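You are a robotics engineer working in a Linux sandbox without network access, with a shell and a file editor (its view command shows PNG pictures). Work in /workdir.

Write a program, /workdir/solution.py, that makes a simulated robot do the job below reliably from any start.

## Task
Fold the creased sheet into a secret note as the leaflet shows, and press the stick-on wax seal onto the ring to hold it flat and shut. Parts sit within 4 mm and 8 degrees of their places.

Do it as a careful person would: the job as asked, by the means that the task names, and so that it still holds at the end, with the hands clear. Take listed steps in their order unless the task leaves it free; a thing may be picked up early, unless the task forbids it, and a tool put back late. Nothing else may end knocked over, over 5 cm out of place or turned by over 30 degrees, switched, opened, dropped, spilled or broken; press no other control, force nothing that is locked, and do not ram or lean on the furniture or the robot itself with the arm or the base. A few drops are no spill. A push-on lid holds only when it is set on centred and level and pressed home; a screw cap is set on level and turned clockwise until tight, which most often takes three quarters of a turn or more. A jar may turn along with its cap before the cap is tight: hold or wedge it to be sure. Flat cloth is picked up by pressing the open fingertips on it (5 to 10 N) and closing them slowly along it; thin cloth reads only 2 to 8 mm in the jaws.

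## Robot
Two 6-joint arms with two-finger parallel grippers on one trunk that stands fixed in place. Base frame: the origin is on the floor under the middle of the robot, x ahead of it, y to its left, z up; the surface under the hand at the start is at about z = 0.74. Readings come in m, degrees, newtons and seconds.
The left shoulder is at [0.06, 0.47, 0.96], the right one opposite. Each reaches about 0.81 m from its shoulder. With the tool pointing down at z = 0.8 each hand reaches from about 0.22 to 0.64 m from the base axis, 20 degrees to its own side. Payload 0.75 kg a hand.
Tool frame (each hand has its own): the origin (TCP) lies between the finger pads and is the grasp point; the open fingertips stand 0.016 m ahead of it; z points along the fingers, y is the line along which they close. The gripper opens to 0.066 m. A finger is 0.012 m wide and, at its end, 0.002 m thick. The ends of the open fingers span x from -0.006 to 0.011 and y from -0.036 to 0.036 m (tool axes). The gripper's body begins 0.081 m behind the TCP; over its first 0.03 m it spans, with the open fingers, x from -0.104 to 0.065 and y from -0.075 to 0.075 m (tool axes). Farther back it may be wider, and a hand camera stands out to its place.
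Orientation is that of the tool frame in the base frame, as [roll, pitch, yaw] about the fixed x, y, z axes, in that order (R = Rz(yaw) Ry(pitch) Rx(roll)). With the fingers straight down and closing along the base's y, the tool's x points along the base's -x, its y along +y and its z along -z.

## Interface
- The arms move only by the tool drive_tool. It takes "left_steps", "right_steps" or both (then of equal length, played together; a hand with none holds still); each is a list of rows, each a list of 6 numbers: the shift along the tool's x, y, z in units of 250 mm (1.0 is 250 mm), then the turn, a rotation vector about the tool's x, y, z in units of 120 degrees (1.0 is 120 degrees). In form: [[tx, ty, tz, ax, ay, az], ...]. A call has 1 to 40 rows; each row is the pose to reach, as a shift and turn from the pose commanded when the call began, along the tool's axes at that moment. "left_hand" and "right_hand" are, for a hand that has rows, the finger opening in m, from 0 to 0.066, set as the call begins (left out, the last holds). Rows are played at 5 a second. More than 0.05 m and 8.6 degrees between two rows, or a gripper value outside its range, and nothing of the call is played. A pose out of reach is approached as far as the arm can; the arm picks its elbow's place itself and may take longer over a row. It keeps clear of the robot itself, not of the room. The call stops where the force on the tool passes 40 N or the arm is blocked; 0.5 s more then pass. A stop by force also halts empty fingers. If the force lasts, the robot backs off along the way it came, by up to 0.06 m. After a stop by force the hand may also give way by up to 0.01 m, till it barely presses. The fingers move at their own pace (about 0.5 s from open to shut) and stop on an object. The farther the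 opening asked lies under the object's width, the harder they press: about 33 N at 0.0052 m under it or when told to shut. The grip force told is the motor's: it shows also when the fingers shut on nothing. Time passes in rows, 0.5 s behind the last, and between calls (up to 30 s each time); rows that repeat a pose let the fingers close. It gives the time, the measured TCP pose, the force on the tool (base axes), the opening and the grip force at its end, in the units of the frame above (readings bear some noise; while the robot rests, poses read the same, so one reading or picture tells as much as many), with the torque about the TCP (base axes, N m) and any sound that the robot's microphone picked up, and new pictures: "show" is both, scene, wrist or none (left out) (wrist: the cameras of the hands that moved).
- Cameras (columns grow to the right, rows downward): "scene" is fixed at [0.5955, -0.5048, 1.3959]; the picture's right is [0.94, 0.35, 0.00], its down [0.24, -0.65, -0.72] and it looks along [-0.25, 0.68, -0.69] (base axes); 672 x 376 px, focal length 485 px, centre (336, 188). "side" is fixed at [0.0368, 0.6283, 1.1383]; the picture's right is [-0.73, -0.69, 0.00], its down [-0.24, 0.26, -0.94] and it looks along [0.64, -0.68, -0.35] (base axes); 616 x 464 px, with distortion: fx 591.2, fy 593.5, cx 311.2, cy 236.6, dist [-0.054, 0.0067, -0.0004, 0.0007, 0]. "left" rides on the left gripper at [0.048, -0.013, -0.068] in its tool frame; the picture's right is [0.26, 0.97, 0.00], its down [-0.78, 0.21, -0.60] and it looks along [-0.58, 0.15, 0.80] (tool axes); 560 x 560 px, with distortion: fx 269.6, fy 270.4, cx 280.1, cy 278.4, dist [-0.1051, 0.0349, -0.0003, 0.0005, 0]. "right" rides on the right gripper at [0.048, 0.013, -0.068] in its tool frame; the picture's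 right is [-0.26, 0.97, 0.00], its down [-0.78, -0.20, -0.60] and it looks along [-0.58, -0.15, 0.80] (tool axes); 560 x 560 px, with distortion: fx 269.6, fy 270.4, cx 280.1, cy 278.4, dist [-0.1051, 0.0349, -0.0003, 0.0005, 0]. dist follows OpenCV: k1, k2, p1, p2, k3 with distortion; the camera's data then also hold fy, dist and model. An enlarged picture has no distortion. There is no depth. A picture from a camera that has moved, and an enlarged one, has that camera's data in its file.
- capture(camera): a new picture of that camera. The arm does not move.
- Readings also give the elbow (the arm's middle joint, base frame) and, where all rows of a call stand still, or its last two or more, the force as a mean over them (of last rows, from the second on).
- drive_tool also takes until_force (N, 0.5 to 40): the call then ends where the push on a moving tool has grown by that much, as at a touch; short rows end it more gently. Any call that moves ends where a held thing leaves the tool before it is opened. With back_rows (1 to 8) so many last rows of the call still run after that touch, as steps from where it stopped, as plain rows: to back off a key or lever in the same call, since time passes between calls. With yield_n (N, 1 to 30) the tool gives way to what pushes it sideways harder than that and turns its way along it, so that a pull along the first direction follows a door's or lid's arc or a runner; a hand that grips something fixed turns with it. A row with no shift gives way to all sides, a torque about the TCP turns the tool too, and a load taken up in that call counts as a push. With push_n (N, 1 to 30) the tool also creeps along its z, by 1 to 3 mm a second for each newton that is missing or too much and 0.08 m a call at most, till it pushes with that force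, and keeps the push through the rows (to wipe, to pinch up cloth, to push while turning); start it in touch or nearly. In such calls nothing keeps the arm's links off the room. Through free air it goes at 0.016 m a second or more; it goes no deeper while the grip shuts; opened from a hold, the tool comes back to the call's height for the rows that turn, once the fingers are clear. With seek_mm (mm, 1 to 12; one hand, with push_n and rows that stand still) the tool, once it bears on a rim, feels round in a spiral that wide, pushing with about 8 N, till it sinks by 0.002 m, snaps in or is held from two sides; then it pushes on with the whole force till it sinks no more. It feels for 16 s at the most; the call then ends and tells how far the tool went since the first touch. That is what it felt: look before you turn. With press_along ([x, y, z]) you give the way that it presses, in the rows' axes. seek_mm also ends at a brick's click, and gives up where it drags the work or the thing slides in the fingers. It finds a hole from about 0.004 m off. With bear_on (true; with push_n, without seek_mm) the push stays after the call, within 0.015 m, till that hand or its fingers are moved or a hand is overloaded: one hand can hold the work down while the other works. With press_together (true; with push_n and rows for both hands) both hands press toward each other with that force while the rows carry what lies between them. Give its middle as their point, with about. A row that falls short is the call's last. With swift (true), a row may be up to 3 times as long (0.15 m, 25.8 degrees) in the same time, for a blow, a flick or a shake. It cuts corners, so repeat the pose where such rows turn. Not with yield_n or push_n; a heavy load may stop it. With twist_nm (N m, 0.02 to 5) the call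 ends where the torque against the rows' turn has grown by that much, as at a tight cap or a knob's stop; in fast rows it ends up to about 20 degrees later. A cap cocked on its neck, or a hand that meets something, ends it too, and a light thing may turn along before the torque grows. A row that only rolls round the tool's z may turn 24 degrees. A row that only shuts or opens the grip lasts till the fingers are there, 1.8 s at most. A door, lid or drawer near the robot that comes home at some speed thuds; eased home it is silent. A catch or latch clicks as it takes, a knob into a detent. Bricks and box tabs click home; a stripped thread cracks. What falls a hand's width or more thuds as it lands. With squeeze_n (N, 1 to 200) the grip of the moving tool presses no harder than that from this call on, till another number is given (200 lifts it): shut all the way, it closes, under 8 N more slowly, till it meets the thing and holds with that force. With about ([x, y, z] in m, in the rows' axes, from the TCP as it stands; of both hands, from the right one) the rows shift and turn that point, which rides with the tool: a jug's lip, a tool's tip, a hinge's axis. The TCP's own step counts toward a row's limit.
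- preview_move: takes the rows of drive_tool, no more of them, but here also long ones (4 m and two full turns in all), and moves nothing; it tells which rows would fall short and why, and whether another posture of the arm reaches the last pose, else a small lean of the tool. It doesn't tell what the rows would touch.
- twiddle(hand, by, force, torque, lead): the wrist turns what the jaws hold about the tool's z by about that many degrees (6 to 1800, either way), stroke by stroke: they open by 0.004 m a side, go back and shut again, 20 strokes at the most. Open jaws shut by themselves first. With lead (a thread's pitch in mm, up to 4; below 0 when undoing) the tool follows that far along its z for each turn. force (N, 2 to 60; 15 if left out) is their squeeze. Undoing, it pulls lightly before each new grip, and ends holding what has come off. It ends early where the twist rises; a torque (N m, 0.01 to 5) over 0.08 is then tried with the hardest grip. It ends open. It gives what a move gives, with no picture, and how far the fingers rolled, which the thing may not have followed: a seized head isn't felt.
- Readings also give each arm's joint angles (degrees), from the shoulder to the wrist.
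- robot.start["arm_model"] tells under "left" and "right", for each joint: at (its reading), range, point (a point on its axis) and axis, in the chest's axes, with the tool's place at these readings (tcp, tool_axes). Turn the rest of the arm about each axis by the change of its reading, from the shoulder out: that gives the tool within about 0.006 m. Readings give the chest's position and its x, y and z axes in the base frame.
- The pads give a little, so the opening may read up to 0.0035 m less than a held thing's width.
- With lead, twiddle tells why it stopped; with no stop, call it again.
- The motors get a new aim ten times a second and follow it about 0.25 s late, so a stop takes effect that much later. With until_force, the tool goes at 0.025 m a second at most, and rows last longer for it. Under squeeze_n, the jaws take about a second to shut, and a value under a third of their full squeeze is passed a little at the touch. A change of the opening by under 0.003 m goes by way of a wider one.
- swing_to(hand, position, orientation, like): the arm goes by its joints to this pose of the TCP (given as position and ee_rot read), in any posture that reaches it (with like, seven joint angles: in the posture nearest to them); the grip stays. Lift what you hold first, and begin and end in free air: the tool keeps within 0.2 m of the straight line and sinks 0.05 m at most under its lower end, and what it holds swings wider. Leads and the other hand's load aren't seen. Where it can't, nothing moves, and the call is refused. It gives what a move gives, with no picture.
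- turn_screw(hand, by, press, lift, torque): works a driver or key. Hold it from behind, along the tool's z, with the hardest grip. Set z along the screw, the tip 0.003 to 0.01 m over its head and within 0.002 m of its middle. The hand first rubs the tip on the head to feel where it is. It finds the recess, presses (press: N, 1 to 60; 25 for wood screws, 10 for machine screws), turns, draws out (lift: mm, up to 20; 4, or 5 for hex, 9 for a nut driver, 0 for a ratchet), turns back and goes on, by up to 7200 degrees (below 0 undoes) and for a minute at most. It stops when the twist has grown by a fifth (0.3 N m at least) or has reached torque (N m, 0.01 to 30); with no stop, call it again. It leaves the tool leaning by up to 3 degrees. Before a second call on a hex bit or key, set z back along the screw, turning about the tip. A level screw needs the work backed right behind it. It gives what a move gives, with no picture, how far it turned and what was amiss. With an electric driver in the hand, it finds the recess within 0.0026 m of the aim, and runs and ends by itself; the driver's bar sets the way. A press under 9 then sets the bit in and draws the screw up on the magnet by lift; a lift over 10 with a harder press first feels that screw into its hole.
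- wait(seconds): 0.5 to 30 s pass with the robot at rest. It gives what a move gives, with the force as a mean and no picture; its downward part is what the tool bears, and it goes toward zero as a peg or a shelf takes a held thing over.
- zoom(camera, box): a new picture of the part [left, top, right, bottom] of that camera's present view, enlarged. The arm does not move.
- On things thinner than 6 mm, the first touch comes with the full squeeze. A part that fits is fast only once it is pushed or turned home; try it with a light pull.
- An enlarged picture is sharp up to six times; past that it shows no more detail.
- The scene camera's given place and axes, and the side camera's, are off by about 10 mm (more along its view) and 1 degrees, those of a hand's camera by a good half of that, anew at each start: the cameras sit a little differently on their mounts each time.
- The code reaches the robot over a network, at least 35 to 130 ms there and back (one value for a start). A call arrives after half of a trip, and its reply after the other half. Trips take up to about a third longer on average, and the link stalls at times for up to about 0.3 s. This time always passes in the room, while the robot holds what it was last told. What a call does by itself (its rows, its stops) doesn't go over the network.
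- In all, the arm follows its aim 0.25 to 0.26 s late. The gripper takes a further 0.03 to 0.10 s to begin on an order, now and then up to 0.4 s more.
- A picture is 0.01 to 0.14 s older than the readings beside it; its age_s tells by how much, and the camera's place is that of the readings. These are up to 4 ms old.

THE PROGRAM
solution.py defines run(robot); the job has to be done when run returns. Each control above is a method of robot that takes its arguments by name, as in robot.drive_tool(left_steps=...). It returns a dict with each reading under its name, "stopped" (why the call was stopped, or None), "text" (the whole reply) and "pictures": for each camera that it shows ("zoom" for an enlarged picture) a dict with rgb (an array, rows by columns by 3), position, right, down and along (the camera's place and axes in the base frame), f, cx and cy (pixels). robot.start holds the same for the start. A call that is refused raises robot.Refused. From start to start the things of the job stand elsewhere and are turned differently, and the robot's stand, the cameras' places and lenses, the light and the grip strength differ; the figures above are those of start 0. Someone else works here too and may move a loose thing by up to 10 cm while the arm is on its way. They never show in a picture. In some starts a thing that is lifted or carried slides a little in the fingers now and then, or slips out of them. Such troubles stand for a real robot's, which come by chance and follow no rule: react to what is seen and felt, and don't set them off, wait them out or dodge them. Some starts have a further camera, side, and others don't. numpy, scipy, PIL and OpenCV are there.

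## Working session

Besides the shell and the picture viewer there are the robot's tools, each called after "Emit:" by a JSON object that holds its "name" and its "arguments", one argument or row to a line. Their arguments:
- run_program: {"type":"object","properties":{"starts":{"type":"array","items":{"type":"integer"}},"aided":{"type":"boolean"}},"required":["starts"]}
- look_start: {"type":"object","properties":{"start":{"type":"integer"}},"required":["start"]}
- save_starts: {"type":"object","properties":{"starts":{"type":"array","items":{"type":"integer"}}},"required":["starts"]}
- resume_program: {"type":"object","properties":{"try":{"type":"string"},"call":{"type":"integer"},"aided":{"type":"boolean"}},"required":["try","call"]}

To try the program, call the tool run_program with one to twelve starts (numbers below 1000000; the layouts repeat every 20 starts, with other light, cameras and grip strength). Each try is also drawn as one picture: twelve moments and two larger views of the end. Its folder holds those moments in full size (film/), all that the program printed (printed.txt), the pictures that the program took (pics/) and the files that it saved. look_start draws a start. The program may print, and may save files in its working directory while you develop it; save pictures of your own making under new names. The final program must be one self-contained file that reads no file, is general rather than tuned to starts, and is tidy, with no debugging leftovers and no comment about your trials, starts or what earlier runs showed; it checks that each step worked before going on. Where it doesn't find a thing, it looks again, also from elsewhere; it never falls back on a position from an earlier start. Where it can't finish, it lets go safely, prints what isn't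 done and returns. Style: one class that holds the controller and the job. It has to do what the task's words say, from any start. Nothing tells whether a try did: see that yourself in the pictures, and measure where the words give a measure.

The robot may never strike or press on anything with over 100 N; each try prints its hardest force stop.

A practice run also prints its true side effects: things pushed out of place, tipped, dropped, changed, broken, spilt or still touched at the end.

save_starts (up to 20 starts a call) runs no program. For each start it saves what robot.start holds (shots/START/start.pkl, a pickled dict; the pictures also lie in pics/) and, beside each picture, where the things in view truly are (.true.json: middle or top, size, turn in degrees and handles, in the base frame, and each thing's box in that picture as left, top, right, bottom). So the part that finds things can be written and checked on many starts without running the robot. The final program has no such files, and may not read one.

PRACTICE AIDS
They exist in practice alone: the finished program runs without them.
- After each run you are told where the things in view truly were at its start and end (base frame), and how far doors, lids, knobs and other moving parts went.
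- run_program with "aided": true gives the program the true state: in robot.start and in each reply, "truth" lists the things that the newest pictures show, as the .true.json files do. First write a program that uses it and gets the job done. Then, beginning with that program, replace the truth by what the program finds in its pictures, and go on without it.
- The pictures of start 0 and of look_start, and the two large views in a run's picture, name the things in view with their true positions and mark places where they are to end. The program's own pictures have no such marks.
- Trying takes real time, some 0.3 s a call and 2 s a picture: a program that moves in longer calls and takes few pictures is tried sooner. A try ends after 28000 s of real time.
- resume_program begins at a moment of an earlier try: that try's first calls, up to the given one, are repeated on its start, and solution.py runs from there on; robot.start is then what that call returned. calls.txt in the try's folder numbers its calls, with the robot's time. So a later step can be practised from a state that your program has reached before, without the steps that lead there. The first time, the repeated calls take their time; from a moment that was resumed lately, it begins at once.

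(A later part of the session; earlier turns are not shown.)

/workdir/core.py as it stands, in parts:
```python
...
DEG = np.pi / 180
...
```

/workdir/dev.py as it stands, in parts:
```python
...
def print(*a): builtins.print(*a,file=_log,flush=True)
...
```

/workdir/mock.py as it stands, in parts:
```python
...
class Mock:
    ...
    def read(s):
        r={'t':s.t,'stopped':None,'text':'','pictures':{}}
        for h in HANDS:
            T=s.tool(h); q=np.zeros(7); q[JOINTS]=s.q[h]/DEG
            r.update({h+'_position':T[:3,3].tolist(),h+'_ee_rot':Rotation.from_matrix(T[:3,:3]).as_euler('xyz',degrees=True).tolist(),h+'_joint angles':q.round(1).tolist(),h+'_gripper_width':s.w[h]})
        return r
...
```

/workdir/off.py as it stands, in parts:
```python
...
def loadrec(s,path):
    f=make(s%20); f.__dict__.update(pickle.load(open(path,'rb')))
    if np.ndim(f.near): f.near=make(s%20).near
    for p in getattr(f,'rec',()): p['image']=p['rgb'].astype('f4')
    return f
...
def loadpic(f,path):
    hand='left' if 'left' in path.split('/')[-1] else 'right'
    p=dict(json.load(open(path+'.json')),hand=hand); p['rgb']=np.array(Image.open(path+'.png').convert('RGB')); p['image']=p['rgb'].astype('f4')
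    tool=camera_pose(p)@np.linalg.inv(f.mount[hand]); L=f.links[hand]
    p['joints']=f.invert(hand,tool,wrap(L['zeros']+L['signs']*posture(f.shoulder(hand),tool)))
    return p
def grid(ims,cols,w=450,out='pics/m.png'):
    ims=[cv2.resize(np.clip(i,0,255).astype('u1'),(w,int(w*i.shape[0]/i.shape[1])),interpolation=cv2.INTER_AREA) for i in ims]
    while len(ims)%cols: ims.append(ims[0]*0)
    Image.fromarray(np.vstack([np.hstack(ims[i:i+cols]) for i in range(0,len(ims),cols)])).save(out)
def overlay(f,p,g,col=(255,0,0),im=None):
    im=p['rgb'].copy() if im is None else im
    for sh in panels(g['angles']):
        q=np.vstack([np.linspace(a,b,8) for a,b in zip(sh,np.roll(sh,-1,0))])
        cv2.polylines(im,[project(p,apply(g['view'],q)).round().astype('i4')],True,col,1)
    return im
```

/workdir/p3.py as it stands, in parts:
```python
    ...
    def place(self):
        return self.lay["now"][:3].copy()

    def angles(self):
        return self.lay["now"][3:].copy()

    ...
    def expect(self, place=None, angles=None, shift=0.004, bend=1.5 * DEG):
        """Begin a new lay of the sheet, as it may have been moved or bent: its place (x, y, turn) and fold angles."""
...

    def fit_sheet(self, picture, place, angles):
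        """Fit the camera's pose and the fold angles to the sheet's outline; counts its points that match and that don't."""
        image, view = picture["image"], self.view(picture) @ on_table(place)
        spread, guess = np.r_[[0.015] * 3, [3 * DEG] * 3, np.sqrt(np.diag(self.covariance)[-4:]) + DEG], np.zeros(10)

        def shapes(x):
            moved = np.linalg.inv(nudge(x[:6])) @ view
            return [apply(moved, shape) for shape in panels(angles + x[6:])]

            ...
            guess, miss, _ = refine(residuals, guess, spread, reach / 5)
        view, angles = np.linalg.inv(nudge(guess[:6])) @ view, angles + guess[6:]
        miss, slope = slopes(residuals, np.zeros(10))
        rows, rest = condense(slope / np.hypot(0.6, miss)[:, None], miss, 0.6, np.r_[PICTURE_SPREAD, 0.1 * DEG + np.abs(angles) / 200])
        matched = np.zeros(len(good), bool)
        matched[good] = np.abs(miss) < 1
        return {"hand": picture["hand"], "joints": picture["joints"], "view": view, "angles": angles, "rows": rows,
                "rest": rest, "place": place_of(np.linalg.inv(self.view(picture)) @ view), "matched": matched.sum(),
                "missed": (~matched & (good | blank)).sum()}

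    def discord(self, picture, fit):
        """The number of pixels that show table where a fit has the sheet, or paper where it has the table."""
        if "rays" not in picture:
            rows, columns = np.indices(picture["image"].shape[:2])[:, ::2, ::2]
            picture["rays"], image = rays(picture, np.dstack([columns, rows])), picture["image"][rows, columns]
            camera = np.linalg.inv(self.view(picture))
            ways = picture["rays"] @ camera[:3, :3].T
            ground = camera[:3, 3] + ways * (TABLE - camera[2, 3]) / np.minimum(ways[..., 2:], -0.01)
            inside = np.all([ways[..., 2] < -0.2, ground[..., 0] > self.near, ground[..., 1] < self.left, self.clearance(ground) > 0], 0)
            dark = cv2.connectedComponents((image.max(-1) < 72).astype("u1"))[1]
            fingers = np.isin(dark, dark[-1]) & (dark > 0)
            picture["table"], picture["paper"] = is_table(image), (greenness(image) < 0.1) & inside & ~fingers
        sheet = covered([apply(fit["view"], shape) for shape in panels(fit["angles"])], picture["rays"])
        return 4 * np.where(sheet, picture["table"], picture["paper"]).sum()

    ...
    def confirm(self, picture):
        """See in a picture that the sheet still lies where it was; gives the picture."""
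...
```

```bash
cd /workdir && for d in runs/046* runs/047*; do echo == $d; cut -c1-170 $d/log.txt; done
```

```text
== runs/046_start97
resumed E [171. 164. 164. 170.] [344.  91.   3.] | T 177 162 162 170 (346 87 3)
  confirm left 91/0 sur 3 d [-0.2  0.1 -0. ]
    play t779.3 left 6 z 760.3 F [-0.9  0.9  3. ] 3 lag+ [ 0.6 -0.4  3.5  2.2  3.4  1.3] lag- [ 1.4  0.9 -0.9 -2.7 -3.6 -2.8]
   settle left [ 0.6  0.6 -0.8]
    play t781.1 left 6 z 758.5 F [ 0.9 -0.2 11.4] 11 lag+ [ 0.6 -0.4  3.5  2.2  3.4  1.3] lag- [ 1.4  0.9 -0.9 -2.7 -3.6 -2.8]
   push left [ 1.5 -0.6  1.4] [0.9, -0.2, 11.4]
    play t784.9 left 16 z 758.5 F [-1.8  9.9 12.9] 16 lag+ [ 0.6 -0.4  3.5  2.2  3.4  1.3] lag- [ 1.4  0.9 -0.9 -2.7 -3.6 -2.8]
t786 drag [338.  34.   3.] | T 177 162 162 171 (347 35 4)
t790 locate 144/0 E [171. 165. 164. 170.] [344.  39.   4.] | T 177 162 162 171 (347 35 4)
  confirm left 72/1 sur 6 d [-0.8  0.1 -0.1]
    play t794.8 left 6 z 761.2 F [-6.3  5.7  2.7] 9 lag+ [ 0.6 -0.4  3.5  2.2  3.4  1.3] lag- [ 1.4  0.9 -0.9 -2.7 -3.6 -2.8]
    play t795.8 left 2 z 760.0 F [12.3 -8.8 -5.8] 16 lag+ [ 0.6 -0.4  3.5  2.2  3.4  1.3] lag- [ 1.4  0.9 -0.9 -2.7 -3.6 -2.8]
    play t796.7 left 2 z 761.1 F [11.3 -8.1 -5.3] 15 lag+ [ 0.6 -0.4  1.4  2.2  3.4  1.3] lag- [ 1.4  2.9 -0.9 -2.7 -3.3 -2.8]
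    play t797.7 left 2 z 760.7 F [11.9 -8.  -4.7] 15 lag+ [ 0.6 -0.4 -0.4  2.2  3.4  1.3] lag- [ 1.4  2.8 -0.9 -2.7 -3.3 -2.8]
   settle left [0.3 0.5 0.7]
    play t799.4 left 6 z 756.4 F [ 7.2 -8.5 14.8] 19 lag+ [ 0.6 -0.4 -0.1  1.5  3.4  1.3] lag- [ 1.4  2.8 -0.9 -2.7 -3.3 -2.8]
   push left [1.1 0.8 0.5] [7.2, -8.5, 14.8]
t799 bring 4 margin 16.3 | T 180 180 180 180 (347 36 4)
  confirm right 143/7 sur 10 d [-0.2 -0.8 -0.1]
t806 find_seal [ 439.1 -164.6  -79.9] z785 holder [ 470.6 -159. ] | TS [0.443, -0.168, 0.787] -80.0 0 
   settle right [-0.1 -0.6 -0.8]
   settle right [ 0.4 -1.5 -0.9]
t824 pick_seal [ 439.1 -164.2  -79.9] w 0.0444 | TS [0.442, -0.165, 0.805] -79.0 0 
  confirm right 96/9 sur 25 d [-0.2 -2.7 -0.4]
t831 check_grasp miss [-1.8 -1.6 27.7] ring [  0.8 -16.6] z 769.2 
    play t832.4 right 5 z 763.4 F [ -6.9 -12.2   2.9] 14 lag+ [-2.8 -0.1  0.8  0.6  0.3  1.2] lag- [ 0.3  1.7 -2.6 -1.4 -0.6 -2.7]
  confirm right 66/5 sur 5 d [ 0.1 -0.7 -0.1]
t832 check_grasp miss [-0.8  0.3  5.8] ring [  1.2 -17.3] z 747.3 
    play t833.5 right 2 z 760.4 F [ -7.1 -14.4   2.6] 16 lag+ [-2.8 -0.1  0.8  0.6  0.3  1.2] lag- [ 0.3  1.7 -2.6 -1.4 -0.6 -2.7]
    play t834.5 right 2 z 761.5 F [-1.  -3.9 -3.7] 5 lag+ [-2.8  1.8  0.8  0.6  0.3  1.2] lag- [ 0.3  1.7 -4.7 -0.  -0.6 -2.7]
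    play t835.4 right 2 z 761.7 F [ 8.9 19.  -5.4] 22 lag+ [-1.1  1.8 -0.9  0.6  0.3  1.2] lag- [ 0.3  2.5 -4.7 -0.9 -0.6 -2.7]
    play t836.4 right 2 z 762.0 F [ -6.2 -12.7   1.2] 14 lag+ [-1.1  1.8  1.1  0.1  0.3  1.2] lag- [ 1.2  1.4 -4.7 -0.9 -2.7 -2.7]
    play t837.3 right 2 z 762.4 F [-4.1 -9.   2. ] 10 lag+ [-1.1  0.6  1.1  0.1  0.5  1.2] lag- [ 0.6  1.4 -2.9 -0.9 -2.7 -2.7]
    play t838.3 right 2 z 762.3 F [ 2.6  4.5 -4.6] 7 lag+ [-1.4  0.9  1.1  0.1  0.5  1.2] lag- [ 0.6  1.4 -4.8 -1.3 -2.7 -2.7]
   settle right [0.5 0.4 0.8]
    play t839.2 right 2 z 759.3 F [0.  0.4 2.8] 3 lag+ [-1.4  0.9 -0.3  0.1  0.5  1.2] lag- [ 0.6  1.6 -4.8 -1.3 -2.  -2.7]
    play t840.2 right 2 z 758.4 F [ -8.1 -15.6   2.8] 18 lag+ [-1.4  0.2  1.1  0.1  0.5  1.2] lag- [ 0.6  1.6 -4.8 -1.3 -2.7 -2.7]
    play t841.1 right 2 z 758.7 F [ -9.6 -15.7   2.2] 19 lag+ [-1.4 -0.4  1.1  1.8  0.1  1.2] lag- [ 0.5  1.6 -2.7 -1.3 -2.7 -1.6]
    play t842.1 right 2 z 759.0 F [ -9.8 -15.3   3. ] 18 lag+ [-1.4 -0.8  1.1  1.8  0.1  1.2] lag- [ 0.5  1.6 -0.6 -0.6 -2.7 -1.6]
    play t843.1 right 2 z 758.9 F [10.3 18.5 -4.6] 22 lag+ [-1.4  1.3  1.1  1.8  0.1  1.2] lag- [ 0.5  1.6 -2.7  0.2 -2.7 -1.6]
    play t844.0 right 2 z 759.2 F [ 6.   9.3 -5.4] 12 lag+ [-1.6  1.3  0.7  1.8  0.1  1.2] lag- [ 0.5  2.2 -2.7 -1.6 -2.6 -1.6]
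   settle right [-0.3 -0.2 -0.3]
    play t845.0 right 2 z 759.2 F [ -8.2 -14.6   1.4] 17 lag+ [-1.6  1.3  1.4  0.   0.1  1.2] lag- [ 0.5  2.1 -2.7 -1.6 -2.6 -1.6]
    play t845.9 right 2 z 759.5 F [ -8.9 -16.3   3. ] 19 lag+ [-1.6 -0.   1.4  0.7  0.1  1.2] lag- [ 0.8  2.1 -1.1 -1.6 -2.6 -1.6]
    play t846.9 right 2 z 759.3 F [ 8.7 15.9 -4.3] 19 lag+ [-1.6  1.2  1.4  0.7  2.2  1.2] lag- [ 0.1  2.1 -3.2 -1.6 -2.6 -1.6]
    play t847.9 right 2 z 759.2 F [ 9.7 18.4 -4.1] 21 lag+ [-1.1  1.2 -0.7  0.7  2.2  1.2] lag- [ 0.1  3.2 -3.2 -1.9 -0.8 -1.6]
    play t848.8 right 2 z 759.3 F [ 9.8 19.3 -5.6] 22 lag+ [-1.1  1.2 -2.8  0.7  2.2  1.2] lag- [ 0.8  4.  -3.2 -1.9  1.1 -1.6]
    play t849.8 right 2 z 759.3 F [ 9.8 16.  -4.1] 19 lag+ [-1.1  1.2 -4.9  0.7  2.2  1.2] lag- [ 0.8  4.7 -3.2 -1.9  3.  -1.6]
   settle right [ 1.8 -0.1  0.8]
    play t851.3 right 5 z 757.0 F [-3.8 -8.4 12. ] 15 lag+ [-1.1  1.2 -7.   0.7  2.2  1.2] lag- [ 0.8  5.2 -3.2 -1.9  4.1 -1.6]
   push right [-0.3 -0.1 -0.5] [-3.8, -8.4, 12.0]
  confirm right 44/4 sur 9 d [ 0.1 -0.5 -0. ]
t851 check_grasp miss [-0.7  0.4 -0.6] ring [  1.2 -17. ] z 740.9 
    play t852.9 right 3 z 756.3 F [-4.6 -7.9 11.9] 15 lag+ [-1.1  1.2 -7.   0.7  2.2  1.2] lag- [ 0.8  5.2 -3.2 -1.9  4.1 -1.6]
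t854 set_seal ring [  1.2 -17.    1.5] grasp [  0.9   1.5 -90.4] | TS [0.35, 0.023, 0.743] 4.0 2 | T 180 180 180 180 (349 40 5)
    play t858.3 right 4 z 768.5 F [-5.4 -8.4  3.7] 11 lag+ [-1.1  1.2 -7.   0.7  2.2  1.2] lag- [ 0.8  5.2 -3.2 -1.9  4.1 -1.6]
    play t859.3 right 2 z 766.9 F [ -7.3 -11.5   2.4] 14 lag+ [-1.1  1.2 -7.   0.7  2.2  1.2] lag- [ 0.8  5.2 -3.2 -1.9  4.1 -1.6]
   settle right [ 0.3 -0.5 -0.1]
    play t862.9 right 15 z 762.3 F [ 5.8 10.6 23.4] 26 lag+ [-1.1  1.  -7.   0.7  1.9  1.2] lag- [ 0.3  5.2 -2.6 -1.3  4.1 -1.6]
   push right [-1.2 -2.3 -0.6] [5.8, 10.6, 23.4]
    play t863.8 right 1 z 774.9 F [ 0.1  0.8 -5.4] 5 lag+ [-1.1  1.  -7.   0.7  1.9  1.2] lag- [ 0.3  5.2 -2.6 -1.3  4.1 -1.6]
    play t865.1 right 3 z 767.7 F [ 9.1 14.9 -4.7] 18 lag+ [-1.1  1.  -7.   0.7  1.9  1.2] lag- [ 0.3  5.2 -2.6 -1.3  4.1 -1.6]
    play t866.0 right 2 z 768.7 F [-3.5 -7.5  3.2] 9 lag+ [-1.1  1.  -7.   0.7  1.9  1.2] lag- [ 0.3  5.2 -2.6 -1.3  4.1 -1.6]
    play t867.0 right 2 z 766.2 F [-2.8 -5.3  2.9] 7 lag+ [-1.5 -0.4 -7.   0.7  1.7  0.8] lag- [ 0.3  5.2 -2.3 -1.5  4.1 -1.6]
   settle right [ 0.3  0.9 -0.7]
    play t870.6 right 15 z 762.2 F [ 7.5 14.9 23.9] 29 lag+ [-1.3  0.2 -7.   0.7  1.7  0.8] lag- [ 0.3  5.2 -2.3 -1.5  4.1 -1.6]
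   push right [-1.7 -1.3 -0.8] [7.5, 14.9, 23.9]
    play t871.5 right 1 z 773.3 F [ 0.5  0.7 -5.1] 5 lag+ [-1.3  0.2 -7.   0.7  1.7  0.8] lag- [ 0.3  5.2 -2.3 -1.5  4.1 -1.6]
    play t872.5 right 2 z 769.0 F [ 7.8 14.1 -4.5] 17 lag+ [-1.3  0.2 -7.   0.7  1.7  0.8] lag- [ 0.3  5.2 -2.3 -1.5  4.1 -1.6]
    play t873.4 right 2 z 767.3 F [-6.1 -9.3  2.9] 11 lag+ [-1.3  0.2 -7.   0.7  1.7  0.8] lag- [ 0.3  5.2 -2.3 -1.5  4.1 -1.6]
    play t874.4 right 2 z 765.9 F [ -7.3 -10.9   1.2] 13 lag+ [-1.3 -1.1 -7.   0.7  0.   0.8] lag- [ 0.9  5.2 -0.2 -1.5  4.1 -1.6]
   settle right [ 0.   0.3 -1. ]
    play t878.0 right 15 z 762.2 F [ 6.4 13.  23.4] 28 lag+ [-1.3 -0.3 -7.   0.7 -1.6  0.8] lag- [ 1.2  5.2 -0.1 -1.7  4.1 -1.6]
   push right [-2.4 -3.2 -0.7] [6.4, 13.0, 23.4]
    play t879.0 right 1 z 777.4 F [ 1.2  4.2 -6.2] 8 lag+ [-1.3 -0.3 -7.   0.7 -1.6  0.8] lag- [ 1.2  5.2 -0.1 -1.7  4.1 -1.6]
t885 seal_note False miss 0.8 | TS [0.348, 0.018, 0.744] 5.0 0 | T 180 180 180 180 (347 36 6)
== runs/047_start95
resumed E [170. 163. 163.  85.] [333. 163.  -0.] | T 174 162 162 85 (331 158 -1)
  confirm right 61/0 sur 4 d [-0.2  0.2  0.1]
    play t718.3 right 6 z 757.3 F [-4.  -7.9  4.6] 10 lag+ [ 0.8 -2.   1.8  1.4  1.9 -1.5] lag- [ 1.5  2.7 -2.4 -2.2 -0.1 -1.5]
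    play t719.4 right 2 z 756.7 F [-4.4 -7.8  3.5] 10 lag+ [ 0.8 -2.   1.8  1.4  1.9 -1.5] lag- [ 1.5  2.7 -2.4 -2.2 -0.1 -1.5]
    play t720.4 right 2 z 759.4 F [ 4.7 10.3 -6.5] 13 lag+ [ 0.8 -0.7  1.8 -0.7  1.9 -1.5] lag- [ 1.8  2.7 -4.1 -2.2 -0.1  0.6]
    play t721.4 right 2 z 759.0 F [ 6.1  9.2 -7.4] 13 lag+ [ 0.8 -0.7  1.1  1.2  1.9 -1.5] lag- [ 0.8  2.5 -4.1 -2.2 -0.1 -1.4]
   settle right [0.2 0.1 0.9]
    play t723.3 right 6 z 754.6 F [ 0.7  0.5 16.2] 16 lag+ [ 1.1 -0.7  1.9  1.2  0.4 -1.5] lag- [ 0.8  2.5 -4.1 -3.6 -0.1 -1.4]
   push right [-1.4 -1.7  0.5] [0.7, 0.5, 16.2]
t723 bring 3 margin 19.4 | T 180 162 162 85 (331 157 0)
  confirm left 91/5 sur 3 d [ 1.1  1.9 -0. ]
    play t732.2 left 17 z 760.1 F [-3.4  3.7  5.1] 7 lag+ [-1.8 -0.8  2.4  2.  -1.   1.6] lag- [ 0.2 -2.1  0.1 -2.9 -0.8 -3.5]
    play t733.6 left 4 z 759.8 F [-5.9  3.   2.1] 7 lag+ [-1.8 -0.8  2.4  2.  -1.   1.6] lag- [ 0.2 -2.1  0.1 -2.9 -0.8 -3.5]
    play t734.7 left 2 z 759.5 F [ 4.  -2.6 -4.1] 6 lag+ [-1.8 -0.8  2.4  2.  -1.   1.6] lag- [ 0.2 -2.1  0.1 -2.9 -0.8 -3.5]
   settle left [ 0.4 -0.6 -0.7]
    play t738.1 left 14 z 757.0 F [ 3.1 -4.3 16.5] 17 lag+ [-1.8 -0.8  1.2  2.  -1.   1.6] lag- [ 1.1 -0.9  0.1 -2.9 -1.3 -1.4]
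   push left [-1.7  2.8  0.8] [3.1, -4.3, 16.5]
    play t739.2 left 1 z 764.1 F [ 2.2 -1.9 -4.4] 5 lag+ [-1.8 -0.8  1.2  2.  -1.   1.6] lag- [ 1.1 -0.9  0.1 -2.9 -1.3 -1.4]
    play t740.6 left 4 z 762.5 F [ 7.3 -3.5 -4.4] 9 lag+ [-1.8 -0.8  1.2  2.  -1.   1.6] lag- [ 1.1 -0.9  0.1 -2.9 -1.3 -1.4]
    play t741.6 left 2 z 760.2 F [-4.2  3.8  4.3] 7 lag+ [-1.8 -0.8  1.2  2.  -1.   1.6] lag- [ 1.1 -0.9  0.1 -2.9 -1.3 -1.4]
   settle left [-0.6 -0.2  0.1]
    play t745.1 left 14 z 757.1 F [ 1.7 -1.9 24.5] 25 lag+ [-1.8 -1.3  1.2  2.  -1.   1.6] lag- [ 1.1 -0.9  1.  -2.9 -2.2 -1.4]
   push left [-1.1  1.1  1. ] [1.7, -1.9, 24.5]
    play t746.1 left 1 z 765.2 F [ 1.1 -2.  -5.4] 6 lag+ [-1.8 -1.3  1.2  2.  -1.   1.6] lag- [ 1.1 -0.9  1.  -2.9 -2.2 -1.4]
    play t747.6 left 4 z 761.5 F [ 6.5 -4.5 -5.3] 10 lag+ [-1.8 -1.3  1.2  2.  -1.   1.6] lag- [ 1.1 -0.9  1.  -2.9 -2.2 -1.4]
    play t748.7 left 2 z 757.8 F [-1.3  0.9  5.8] 6 lag+ [-1.8 -1.3  1.2  2.  -1.   1.6] lag- [ 1.1 -0.9  1.  -2.9 -2.2 -1.4]
    play t749.8 left 2 z 761.7 F [-1.3  0.4 -4.2] 4 lag+ [-1.8  0.8  2.   4.1 -1.   1.6] lag- [ 0.5 -0.9  1.  -2.9 -2.2 -1.4]
    play t750.8 left 2 z 760.6 F [ 1.4 -1.   3.3] 4 lag+ [-0.4  0.8  2.   4.1 -1.   1.6] lag- [ 0.5 -1.9 -0.8 -4.6 -2.2 -1.4]
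   settle left [0.6 0.4 0.5]
    play t754.2 left 14 z 757.0 F [-0.8  1.7 25. ] 25 lag+ [-0.4 -0.   2.6  4.1 -1.   1.6] lag- [-0.2 -1.9 -0.8 -4.6 -2.2 -2.3]
   push left [-0.4  1.5  0.9] [-0.8, 1.7, 25.0]
    play t755.1 left 1 z 764.4 F [-0.5  0.9 -6.1] 6 lag+ [-0.4 -0.   2.6  4.1 -1.   1.6] lag- [-0.2 -1.9 -0.8 -4.6 -2.2 -2.3]
t761 fold 3 | T 180 162 162 171 (331 160 0)
```

```bash
cd /workdir && grep -v "calibrate" runs/045_start88/log.txt | cut -c1-200 | sed -n 20,48p; cat t30.py; awk '$2>345 && $2<353' runs/045_start88/calls.txt; ls runs/045_start88/pics | sed -n 1,400p | grep -v json | tr '\n' ' '; echo; grep -h "  confirm" runs/04[45]_*/log.txt | awk '{split($3,a,"/"); if (a[2]>12 || a[1]<45) print $2,$3,$4,$5}' | tr '\n' ';'
```

```text
  confirm right 67/4 sur 13 d [-0.5  0.3  0.4]
t283 bring 1 margin 17.2 | T 180 16 16 20 (388 112 -5)
  confirm left 164/13 sur 13 d [2.1 2.5 0.2]
t302 fold 1 | T 180 85 16 20 (388 110 -5)
  views [('141/3', [174.0, 90.0, 14.0, 21.0]), ('167/0', [174.0, 86.0, 14.0, 22.0]), ('165/4', [173.0, 85.0, 13.0, 22.0]), ('156/5', [173.0, 84.0, 11.0, 21.0])]
t325 locate 156/5 E [174.  85.  14.  21.] [389. 109.  -5.] | T 175 85 16 20 (388 109 -5)
  confirm right 72/0 sur 5 d [0.1 0.  0.2]
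t347 bring 1 margin 17.4 | T 180 85 16 20 (388 107 -5)
!! t351 confirm RuntimeError('the sheet has been moved') | T 180 85 16 20 (388 107 -5) []
  confirm left 37/22 sur -1 d [0. 0. 0.]
t366 locate 141/3 E [174.  85.  14.  20.] [389. 106.  -5.] | T 175 85 16 20 (387 106 -5)
  confirm right 73/0 sur 1 d [-0.  -0.1  0. ]
t380 bring 1 margin 17.4 | T 180 85 16 20 (387 104 -4)
!! t384 confirm RuntimeError('the sheet has been moved') | T 180 85 16 20 (387 104 -4) []
  confirm left 37/22 sur -1 d [0. 0. 0.]
t399 locate 140/3 E [174.  85.  14.  21.] [389. 104.  -4.] | T 175 85 16 20 (387 103 -4)
  confirm right 57/1 sur 2 d [ 0.3 -0.   0.1]
t414 bring 1 margin 17.2 | T 180 85 16 20 (387 102 -4)
  confirm left 39/0 sur -1 d [0. 0. 0.]
t450 fold 1 | T 180 162 16 20 (386 102 -5)
  views [('139/3', [174.0, 162.0, 14.0, 20.0]), ('158/4', [174.0, 162.0, 15.0, 22.0]), ('157/3', [174.0, 163.0, 14.0, 21.0]), ('146/0', [173.0, 163.0, 13.0, 21.0])]
t474 locate 146/0 E [174. 163.  14.  21.] [387. 102.  -5.] | T 175 162 16 20 (385 101 -5)
  confirm left 75/1 sur 12 d [-0.1  0.3  0.1]
t499 drag [338.  162.   -4.8] | T 175 162 16 20 (332 163 -5)
t504 locate 137/3 E [174. 163.  13.  20.] [334. 164.  -5.] | T 175 162 16 20 (332 163 -5)
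  confirm right 97/14 sur 27 d [-0.8 -0.   0.1]
t517 bring 2 margin 15.5 | T 180 162 16 20 (332 162 -5)
  confirm left 118/5 sur 10 d [2.6 1.8 0.1]
t540 fold 2 | T 180 162 82 20 (332 162 -5)
exec(open('off.py').read())
d=sys.argv[1]; s=int(d.split('start')[1]); ims=[]
for pk,n in zip(sys.argv[2::2],sys.argv[3::2]):
    f=loadrec(s,f'{d}/{pk}.pkl'); p=loadpic(f,f'{d}/pics/{n}'); g=f.fit_sheet(p,f.place(),f.angles()); print(g['matched'],g['missed'],f.angles()/DEG,g['angles']/DEG)
    ims.append(overlay(f,p,g,(0,0,255),overlay(f,p,{'view':f.view(p)@f.sheet(),'angles':f.angles()})))
grid(ims,min(3,len(ims)),560)
153 345.1 s drive_tool
154 346.9 s drive_tool
155 350.9 s drive_tool
156 351.0 s capture
000_left.png 000_right.png 000_scene.png 000_side.png 012_left.png 016_left.png 019_left.png 021_left.png 024_left.png 026_left.png 030_left.png 036_right.png 038_right.png 041_right.png 043_right.png 046_right.png 050_right.png 052_right.png 058_left.png 071_left.png 075_left.png 078_left.png 082_left.png 087_right.png 099_left.png 103_left.png 105_left.png 109_left.png 115_right.png 142_left.png 146_left.png 148_left.png 154_right.png 160_left.png 171_left.png 175_left.png 177_left.png 179_left.png 185_right.png 191_left.png 198_left.png 202_right.png 208_left.png 214_left.png 219_right.png 225_left.png 248_left.png 251_left.png 253_left.png 255_left.png 259_left.png 271_left.png 276_right.png 281_left.png 293_left.png 296_left.png 298_left.png 304_right.png 310_left.png 334_left.png 337_left.png 339_left.png 344_right.png 353_left.png 366_left.png 370_left.png 372_left.png 377_right.png 383_left.png 411_left.png 414_left.png 416_left.png 419_left.png 428_left.png 430_left.png 437_right.png 439_right.png 441_right.png 443_right.png 445_right.png 452_right.png 454_right.png 465_right.png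 488_left.png 492_left.png 495_left.png 499_right.png 
left 94/16 sur 4;left 40/2 sur -1;right 111/13 sur 112;left 111/18 sur 2;left 113/15 sur 3;right 98/19 sur 332;left 43/1 sur 13;left 43/0 sur 1;right 127/14 sur 0;right 0/42 sur -1;right 0/44 sur -1;right 0/48 sur -1;right 0/48 sur -1;left 92/33 sur -1;right 0/0 sur -1;right 0/0 sur -1;right 28/9 sur -1;right 34/0 sur -1;right 36/0 sur -1;left 99/23 sur -1;left 115/26 sur -1;right 41/0 sur 1;left 42/0 sur 6;right 106/39 sur -1;left 41/1 sur 5;left 43/1 sur 9;left 39/0 sur -1;right 40/0 sur -1;left 109/14 sur 1;right 43/0 sur 1;right 46/21 sur -1;right 40/0 sur -1;left 30/0 sur -1;left 30/0 sur -1;left 31/0 sur -1;left 41/0 sur 2;left 125/16 sur 3;right 76/14 sur 3;right 36/0 sur -1;right 44/0 sur 1;right 35/0 sur -1;right 33/0 sur -1;right 31/0 sur -1;right 27/0 sur -1;left 164/13 sur 13;left 37/22 sur -1;left 37/22 sur -1;left 39/0 sur -1;right 97/14 sur 27;right 42/7 sur 1;right 0/0 sur -1;right 0/0 sur -1;left 48/21 sur -1;right 34/12 sur -1;left 55/13 sur -1;right 47/21 sur -1;left 165/14 sur 32;right 38/6 sur -1;left 42/0 sur 2;right 42/3 sur 15;
```

```bash
cd /workdir && cat off.py | head -40; python3 t30.py runs/045_start88 f1_366 171_left.png f1_399 191_left.png f1_399 208_left.png; ls -t pics | head -3
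```

```text
import pickle,json,glob,time,sys
import numpy as np
exec(open('/workdir/core.py').read())
np.set_printoptions(precision=1,suppress=True,linewidth=170)
def things(s):
    out={}
    for p in sorted(glob.glob(f'/workdir/shots/{s}/pics/*.true.json')):
        for t in json.load(open(p))['things']:
            if t['name']=='grooved post' and 'grooved post' in out and out['grooved post']['centre'][0]<t['centre'][0]: continue
            out[t['name']]=t
    return out
def make(s):
    class R: start=pickle.load(open(f'/workdir/shots/{s}/start.pkl','rb'))
    f=NoteFolder(R); T=things(s); L=T.get('leaflet',{'yaw':0,'centre':[0.70,0.1]}); yaw=(L['yaw']+45)%90-45
    c=np.array(L['centre'][:2])-0.0965*bearing(yaw*DEG)[:2]; sl=-np.tan(yaw*DEG)
    f.far=(c[0]-sl*c[1],sl); f.near=T['grooved post']['centre'][0]-0.115; f.left=0.3 if s!=5 else 0.42
    if 'seal holder' in T: f.holder=np.r_[T['seal holder']['centre'][:2],0.789]
    S=T['creased sheet']; f.expect(np.r_[S['centre'][:2],S['yaw']*DEG],FRESH_ANGLES,0.05)
    return f
def loadrec(s,path):
    f=make(s%20); f.__dict__.update(pickle.load(open(path,'rb')))
    if np.ndim(f.near): f.near=make(s%20).near
    for p in getattr(f,'rec',()): p['image']=p['rgb'].astype('f4')
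    return f
from PIL import Image
def loadpic(f,path):
    hand='left' if 'left' in path.split('/')[-1] else 'right'
    p=dict(json.load(open(path+'.json')),hand=hand); p['rgb']=np.array(Image.open(path+'.png').convert('RGB')); p['image']=p['rgb'].astype('f4')
    tool=camera_pose(p)@np.linalg.inv(f.mount[hand]); L=f.links[hand]
    p['joints']=f.invert(hand,tool,wrap(L['zeros']+L['signs']*posture(f.shoulder(hand),tool)))
    return p
def grid(ims,cols,w=450,out='pics/m.png'):
    ims=[cv2.resize(np.clip(i,0,255).astype('u1'),(w,int(w*i.shape[0]/i.shape[1])),interpolation=cv2.INTER_AREA) for i in ims]
    while len(ims)%cols: ims.append(ims[0]*0)
    Image.fromarray(np.vstack([np.hstack(ims[i:i+cols]) for i in range(0,len(ims),cols)])).save(out)
def overlay(f,p,g,col=(255,0,0),im=None):
    im=p['rgb'].copy() if im is None else im
    for sh in panels(g['angles']):
        q=np.vstack([np.linspace(a,b,8) for a,b in zip(sh,np.roll(sh,-1,0))])
        cv2.polylines(im,[project(p,apply(g['view'],q)).round().astype('i4')],True,col,1)
m.png
m2.png
m1.pngTraceback (most recent call last):
  File "/workdir/t30.py", line 4, in <module>
    f=loadrec(s,f'{d}/{pk}.pkl'); p=loadpic(f,f'{d}/pics/{n}'); g=f.fit_sheet(p,f.place(),f.angles()); print(g['matched'],g['missed'],f.angles()/DEG,g['angles']/DEG)
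                                    ~~~~~~~^^^^^^^^^^^^^^^^^^^
  File "<string>", line 28, in loadpic
FileNotFoundError: [Errno 2] No such file or directory: 'runs/045_start88/pics/171_left.png.json'
```

```bash
cd /workdir && python3 t30.py runs/045_start88 f1_366 185_right f1_366 191_left f1_399 208_left; awk '$2>380 && $2<386' runs/045_start88/calls.txt
```

```text
72 0 [174.1  85.2  13.6  20.4] [174.1  85.2  13.6  20.4]
36 0 [174.1  85.2  13.6  20.4] [176.1  83.1  13.6  20.3]
35 1 [174.2  85.2  13.7  20.6] [176.3  82.8  13.7  20.6]
169 380.4 s drive_tool
170 384.4 s drive_tool
171 384.5 s capture
```

View /workdir/pics/m.png

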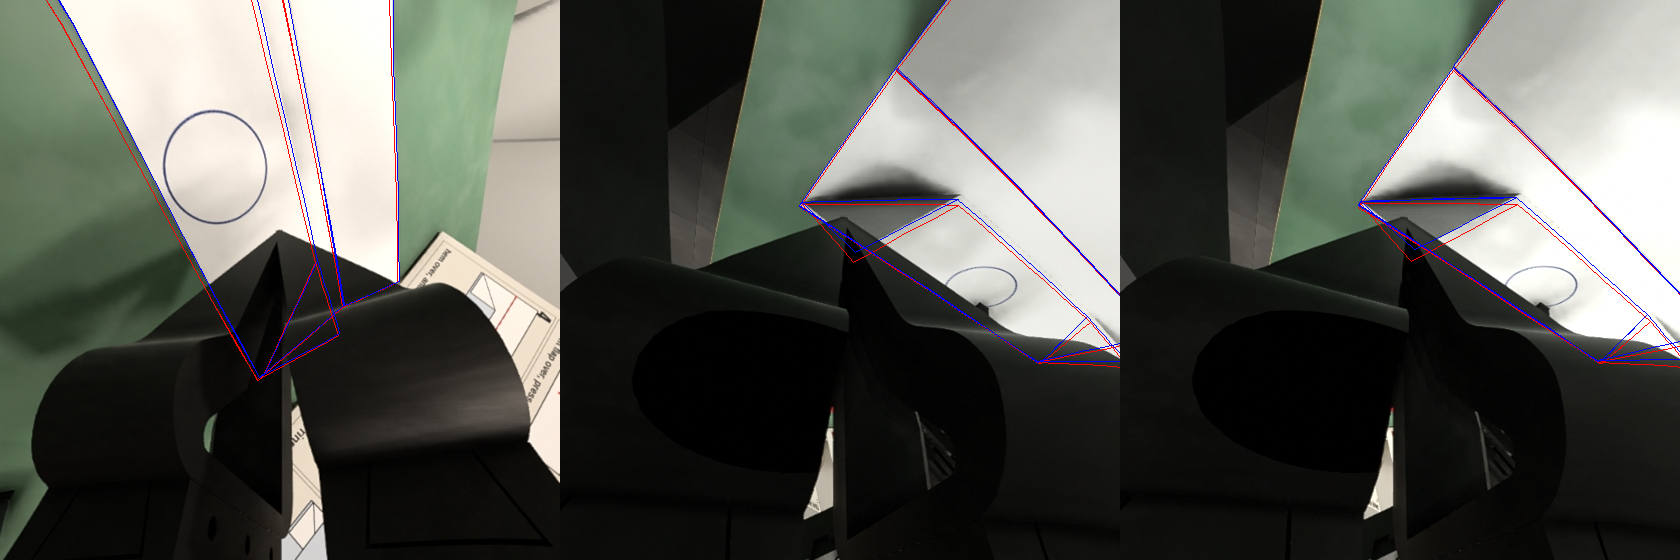

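```bash
cd /workdir && cat > t32.py <<'E'
exec(open('off.py').read())
d='runs/045_start88'
f=loadrec(88,f'{d}/f1_366.pkl'); f.confirm(loadpic(f,f'{d}/pics/185_right')); f.expect(shift=0.002,bend=5*DEG)
p=loadpic(f,f'{d}/pics/191_left')
import inspect
src=open('p3.py').read(); a=src.index('    def fit_sheet'); b=src.index('    def discord')
import textwrap
code=textwrap.dedent(src[a:b]).replace('"missed": (~matched','"dbg":(pixels,matched,good,blank,inner,outer),"missed": (~matched')
exec(code); g=fit_sheet(f,p,f.place(),f.angles()); print(g['matched'],g['missed'],g['angles']/DEG)
px,m,good,blank,inner,outer=g['dbg']; im=overlay(f,p,g,(0,0,255))
for i in np.flatnonzero(m|good|blank):
    cv2.circle(im,tuple(px[i].round().astype(int)),2,(0,255,0) if m[i] else (255,0,0) if good[i] else (255,255,0),-1)
    if not m[i]: print(px[i],good[i],inner[i],outer[i])
grid([im],1,800)
E
python3 t32.py
```

```text
36 23 [176.1  84.6  14.1  14.6]
[466.1 330.9] False [240.  239.  233.6] [213.4 213.8 208.8]
[464.  329.8] False [240.  240.  235.7] [239.6 239.8 234.1]
[461.9 328.6] False [240.2 239.9 234.2] [242.5 241.6 236.6]
[459.8 327.4] False [238.9 237.9 232.9] [240.  240.2 234. ]
[457.7 326.2] False [237.  236.3 231. ] [239.8 240.7 234.7]
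[455.5 325. ] False [232.3 233.1 226.1] [238.4 239.2 233.7]
[453.3 323.7] False [226.9 227.9 221.5] [238.5 238.5 233. ]
[451.  322.5] False [223. 224. 217.] [235.9 235.9 230. ]
[448.8 321.2] False [220.5 218.7 213.7] [229.7 229.2 223.2]
[446.4 319.9] False [213.4 212.6 206. ] [223.8 223.8 217.2]
[444.1 318.6] False [204.4 204.3 197.3] [218.7 217.7 211.7]
[441.7 317.3] False [194.6 195.3 188.3] [206.1 206.1 198.9]
[439.3 315.9] False [189.4 189.  182. ] [195.3 195.3 189.3]
[436.9 314.5] False [186.2 187.2 180. ] [177. 178. 171.]
[434.4 313.1] False [190.2 190.4 183.2] [173.4 174.6 167.6]
[401.1 294.5] True [217.9 217.9 211.9] [37.  40.8 34.9]
[371.2 278. ] True [232.2 232.2 227.2] [35.8 39.1 34.1]
[514.6 335. ] False [231.  230.  224.5] [234.5 234.3 227.5]
[519.7 334.9] False [231.6 232.  224.6] [232.6 231.8 225.5]
[524.9 334.7] False [231.3 230.1 224.7] [231. 231. 224.]
[530.2 334.5] False [230.5 230.5 223.6] [232.3 231.1 225.1]
[535.7 334.4] False [230.9 231.1 223.9] [232.  230.9 224.8]
[541.5 334.2] False [230.8 230.2 224.1] [231.6 231.3 224.9]
```

View /workdir/pics/m.png

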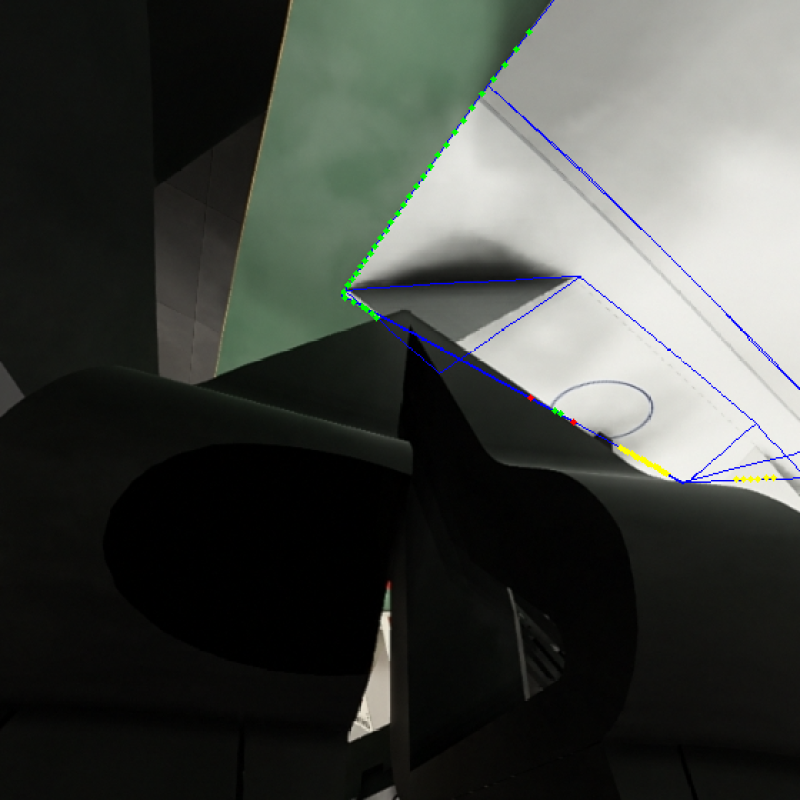

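```bash
cd /workdir && python3 - <<'E'
import glob,re
for d in sorted(glob.glob('runs/04[45]_*')):
    L=open(d+'/log.txt').read().split('\n'); out=[]
    for i,l in enumerate(L):
        m=re.match(r't\d+ fold (\d) \| T (\d+) (\d+) (\d+) (\d+)',l)
        if m and 'confirm' in L[i-1] and 'bring' in L[i-2]:
            k=int(m[1]); b=re.search(r'T (\d+) (\d+) (\d+) (\d+)',L[i-2])
            if int(b[k+1])>65:
                c=L[i-1].split(); dd=[float(x) for x in re.search(r'\[(.*)\]',L[i-1])[1].split()]
                out.append('%d:%s(%.1f,%.1f)->%s%s'%(k,c[2],dd[0],dd[1],m[k+2],'!!' if int(m[k+2])<150 else ''))
    print(d[5:],' '.join(out))
E
```

```text
044_start61 0:102/5(0.7,-1.2)->175 1:91/0(1.0,4.4)->108!! 1:90/0(0.3,2.3)->162 2:95/0(0.5,2.1)->162 3:94/16(-0.2,0.7)->171
044_start62 0:134/6(0.1,-0.8)->175 1:40/2(0.0,0.0)->162 2:56/0(0.9,1.1)->162 3:80/3(0.4,1.3)->171
044_start65 1:67/0(2.0,2.3)->162 2:139/0(0.0,3.2)->162 3:92/9(0.6,1.4)->171
044_start66 0:117/5(-0.2,-0.3)->175 1:93/0(0.3,6.2)->162 2:76/0(1.0,1.0)->162 3:113/15(0.2,1.0)->171
044_start69 0:75/0(-0.4,-0.4)->175 1:100/4(1.3,2.3)->162 2:43/0(1.2,0.6)->162 3:59/3(1.7,1.8)->171
044_start70 0:127/14(-0.1,-0.4)->175 1:82/0(1.4,1.2)->162 2:50/0(1.7,-0.3)->162 3:46/4(-0.5,-0.2)->171
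044_start71 0:112/0(-0.1,-0.9)->175 1:118/0(1.1,3.2)->162 2:67/0(2.1,3.6)->107!! 2:67/0(1.8,2.3)->162 3:56/6(-0.0,1.2)->171
044_start73 0:28/9(0.0,0.0)->175 1:50/0(2.4,2.8)->162 2:87/0(-0.1,-0.2)->162 3:99/23(0.0,0.0)->171
044_start74 0:80/0(1.7,-3.9)->175 1:57/10(1.0,1.9)->162 2:66/0(1.6,3.8)->162 3:123/11(-0.2,1.9)->171
044_start76 0:106/39(0.0,0.0)->175 1:45/0(-0.6,-0.0)->162 2:39/0(0.0,0.0)->162 3:109/14(-0.2,0.5)->171
044_start78 0:46/21(0.0,0.0)->175 1:119/3(1.2,3.9)->162 2:69/0(2.5,0.8)->162 3:108/11(1.8,1.0)->171
044_start79 0:107/1(0.1,-1.9)->175 2:63/0(1.5,1.3)->162
045_start80 0:84/1(-0.1,0.3)->175 1:41/0(2.3,0.0)->162 2:46/0(1.5,1.8)->162 3:58/0(0.8,0.2)->171
045_start83 0:81/7(0.4,-0.7)->175 1:112/0(1.1,3.4)->162 2:131/0(0.7,3.9)->162 3:125/16(0.3,2.7)->171
045_start84 0:83/0(0.3,-0.8)->175 1:101/0(0.1,6.5)->108!! 1:97/0(1.3,5.6)->162 2:62/0(1.6,0.5)->162 3:63/2(-0.6,1.1)->171
045_start87 0:132/5(-1.3,-0.5)->175 1:54/0(1.4,1.4)->162 2:116/0(1.3,3.9)->162 3:75/7(0.2,1.2)->171
045_start88 0:85/0(-0.4,-0.8)->175 1:39/0(0.0,0.0)->162 2:83/0(1.4,2.9)->162 3:84/0(2.8,4.0)->171
045_start91 0:123/6(-0.5,-0.3)->175 1:130/1(0.9,3.2)->162 2:68/0(1.9,4.0)->108!! 2:97/0(0.2,0.8)->162 3:48/21(0.0,0.0)->171
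045_start92 0:34/12(0.0,0.0)->129!! 0:78/2(2.5,0.5)->175 1:137/0(1.5,4.3)->162 2:128/0(1.7,3.3)->162 3:85/9(1.4,2.0)->171
045_start95 0:129/3(-0.2,-0.9)->175 1:100/0(0.8,2.7)->162 2:98/0(0.7,2.5)->162
045_start96 0:47/21(0.0,0.0)->175 2:84/1(1.3,1.9)->162 3:165/14(-0.7,-0.3)->171
045_start97 0:98/4(0.6,-1.4)->175 1:120/5(0.9,3.9)->162 2:75/0(1.6,2.5)->162 3:153/12(0.4,0.6)->171
045_start98 0:38/6(0.0,0.0)->175 1:140/1(0.7,2.7)->162 2:68/0(0.9,1.4)->162 3:71/3(0.6,2.7)->171
045_start99 0:136/5(0.6,-1.4)->175 1:80/0(2.0,2.2)->162 2:60/0(1.7,1.7)->162 3:64/6(0.2,2.6)->171
```

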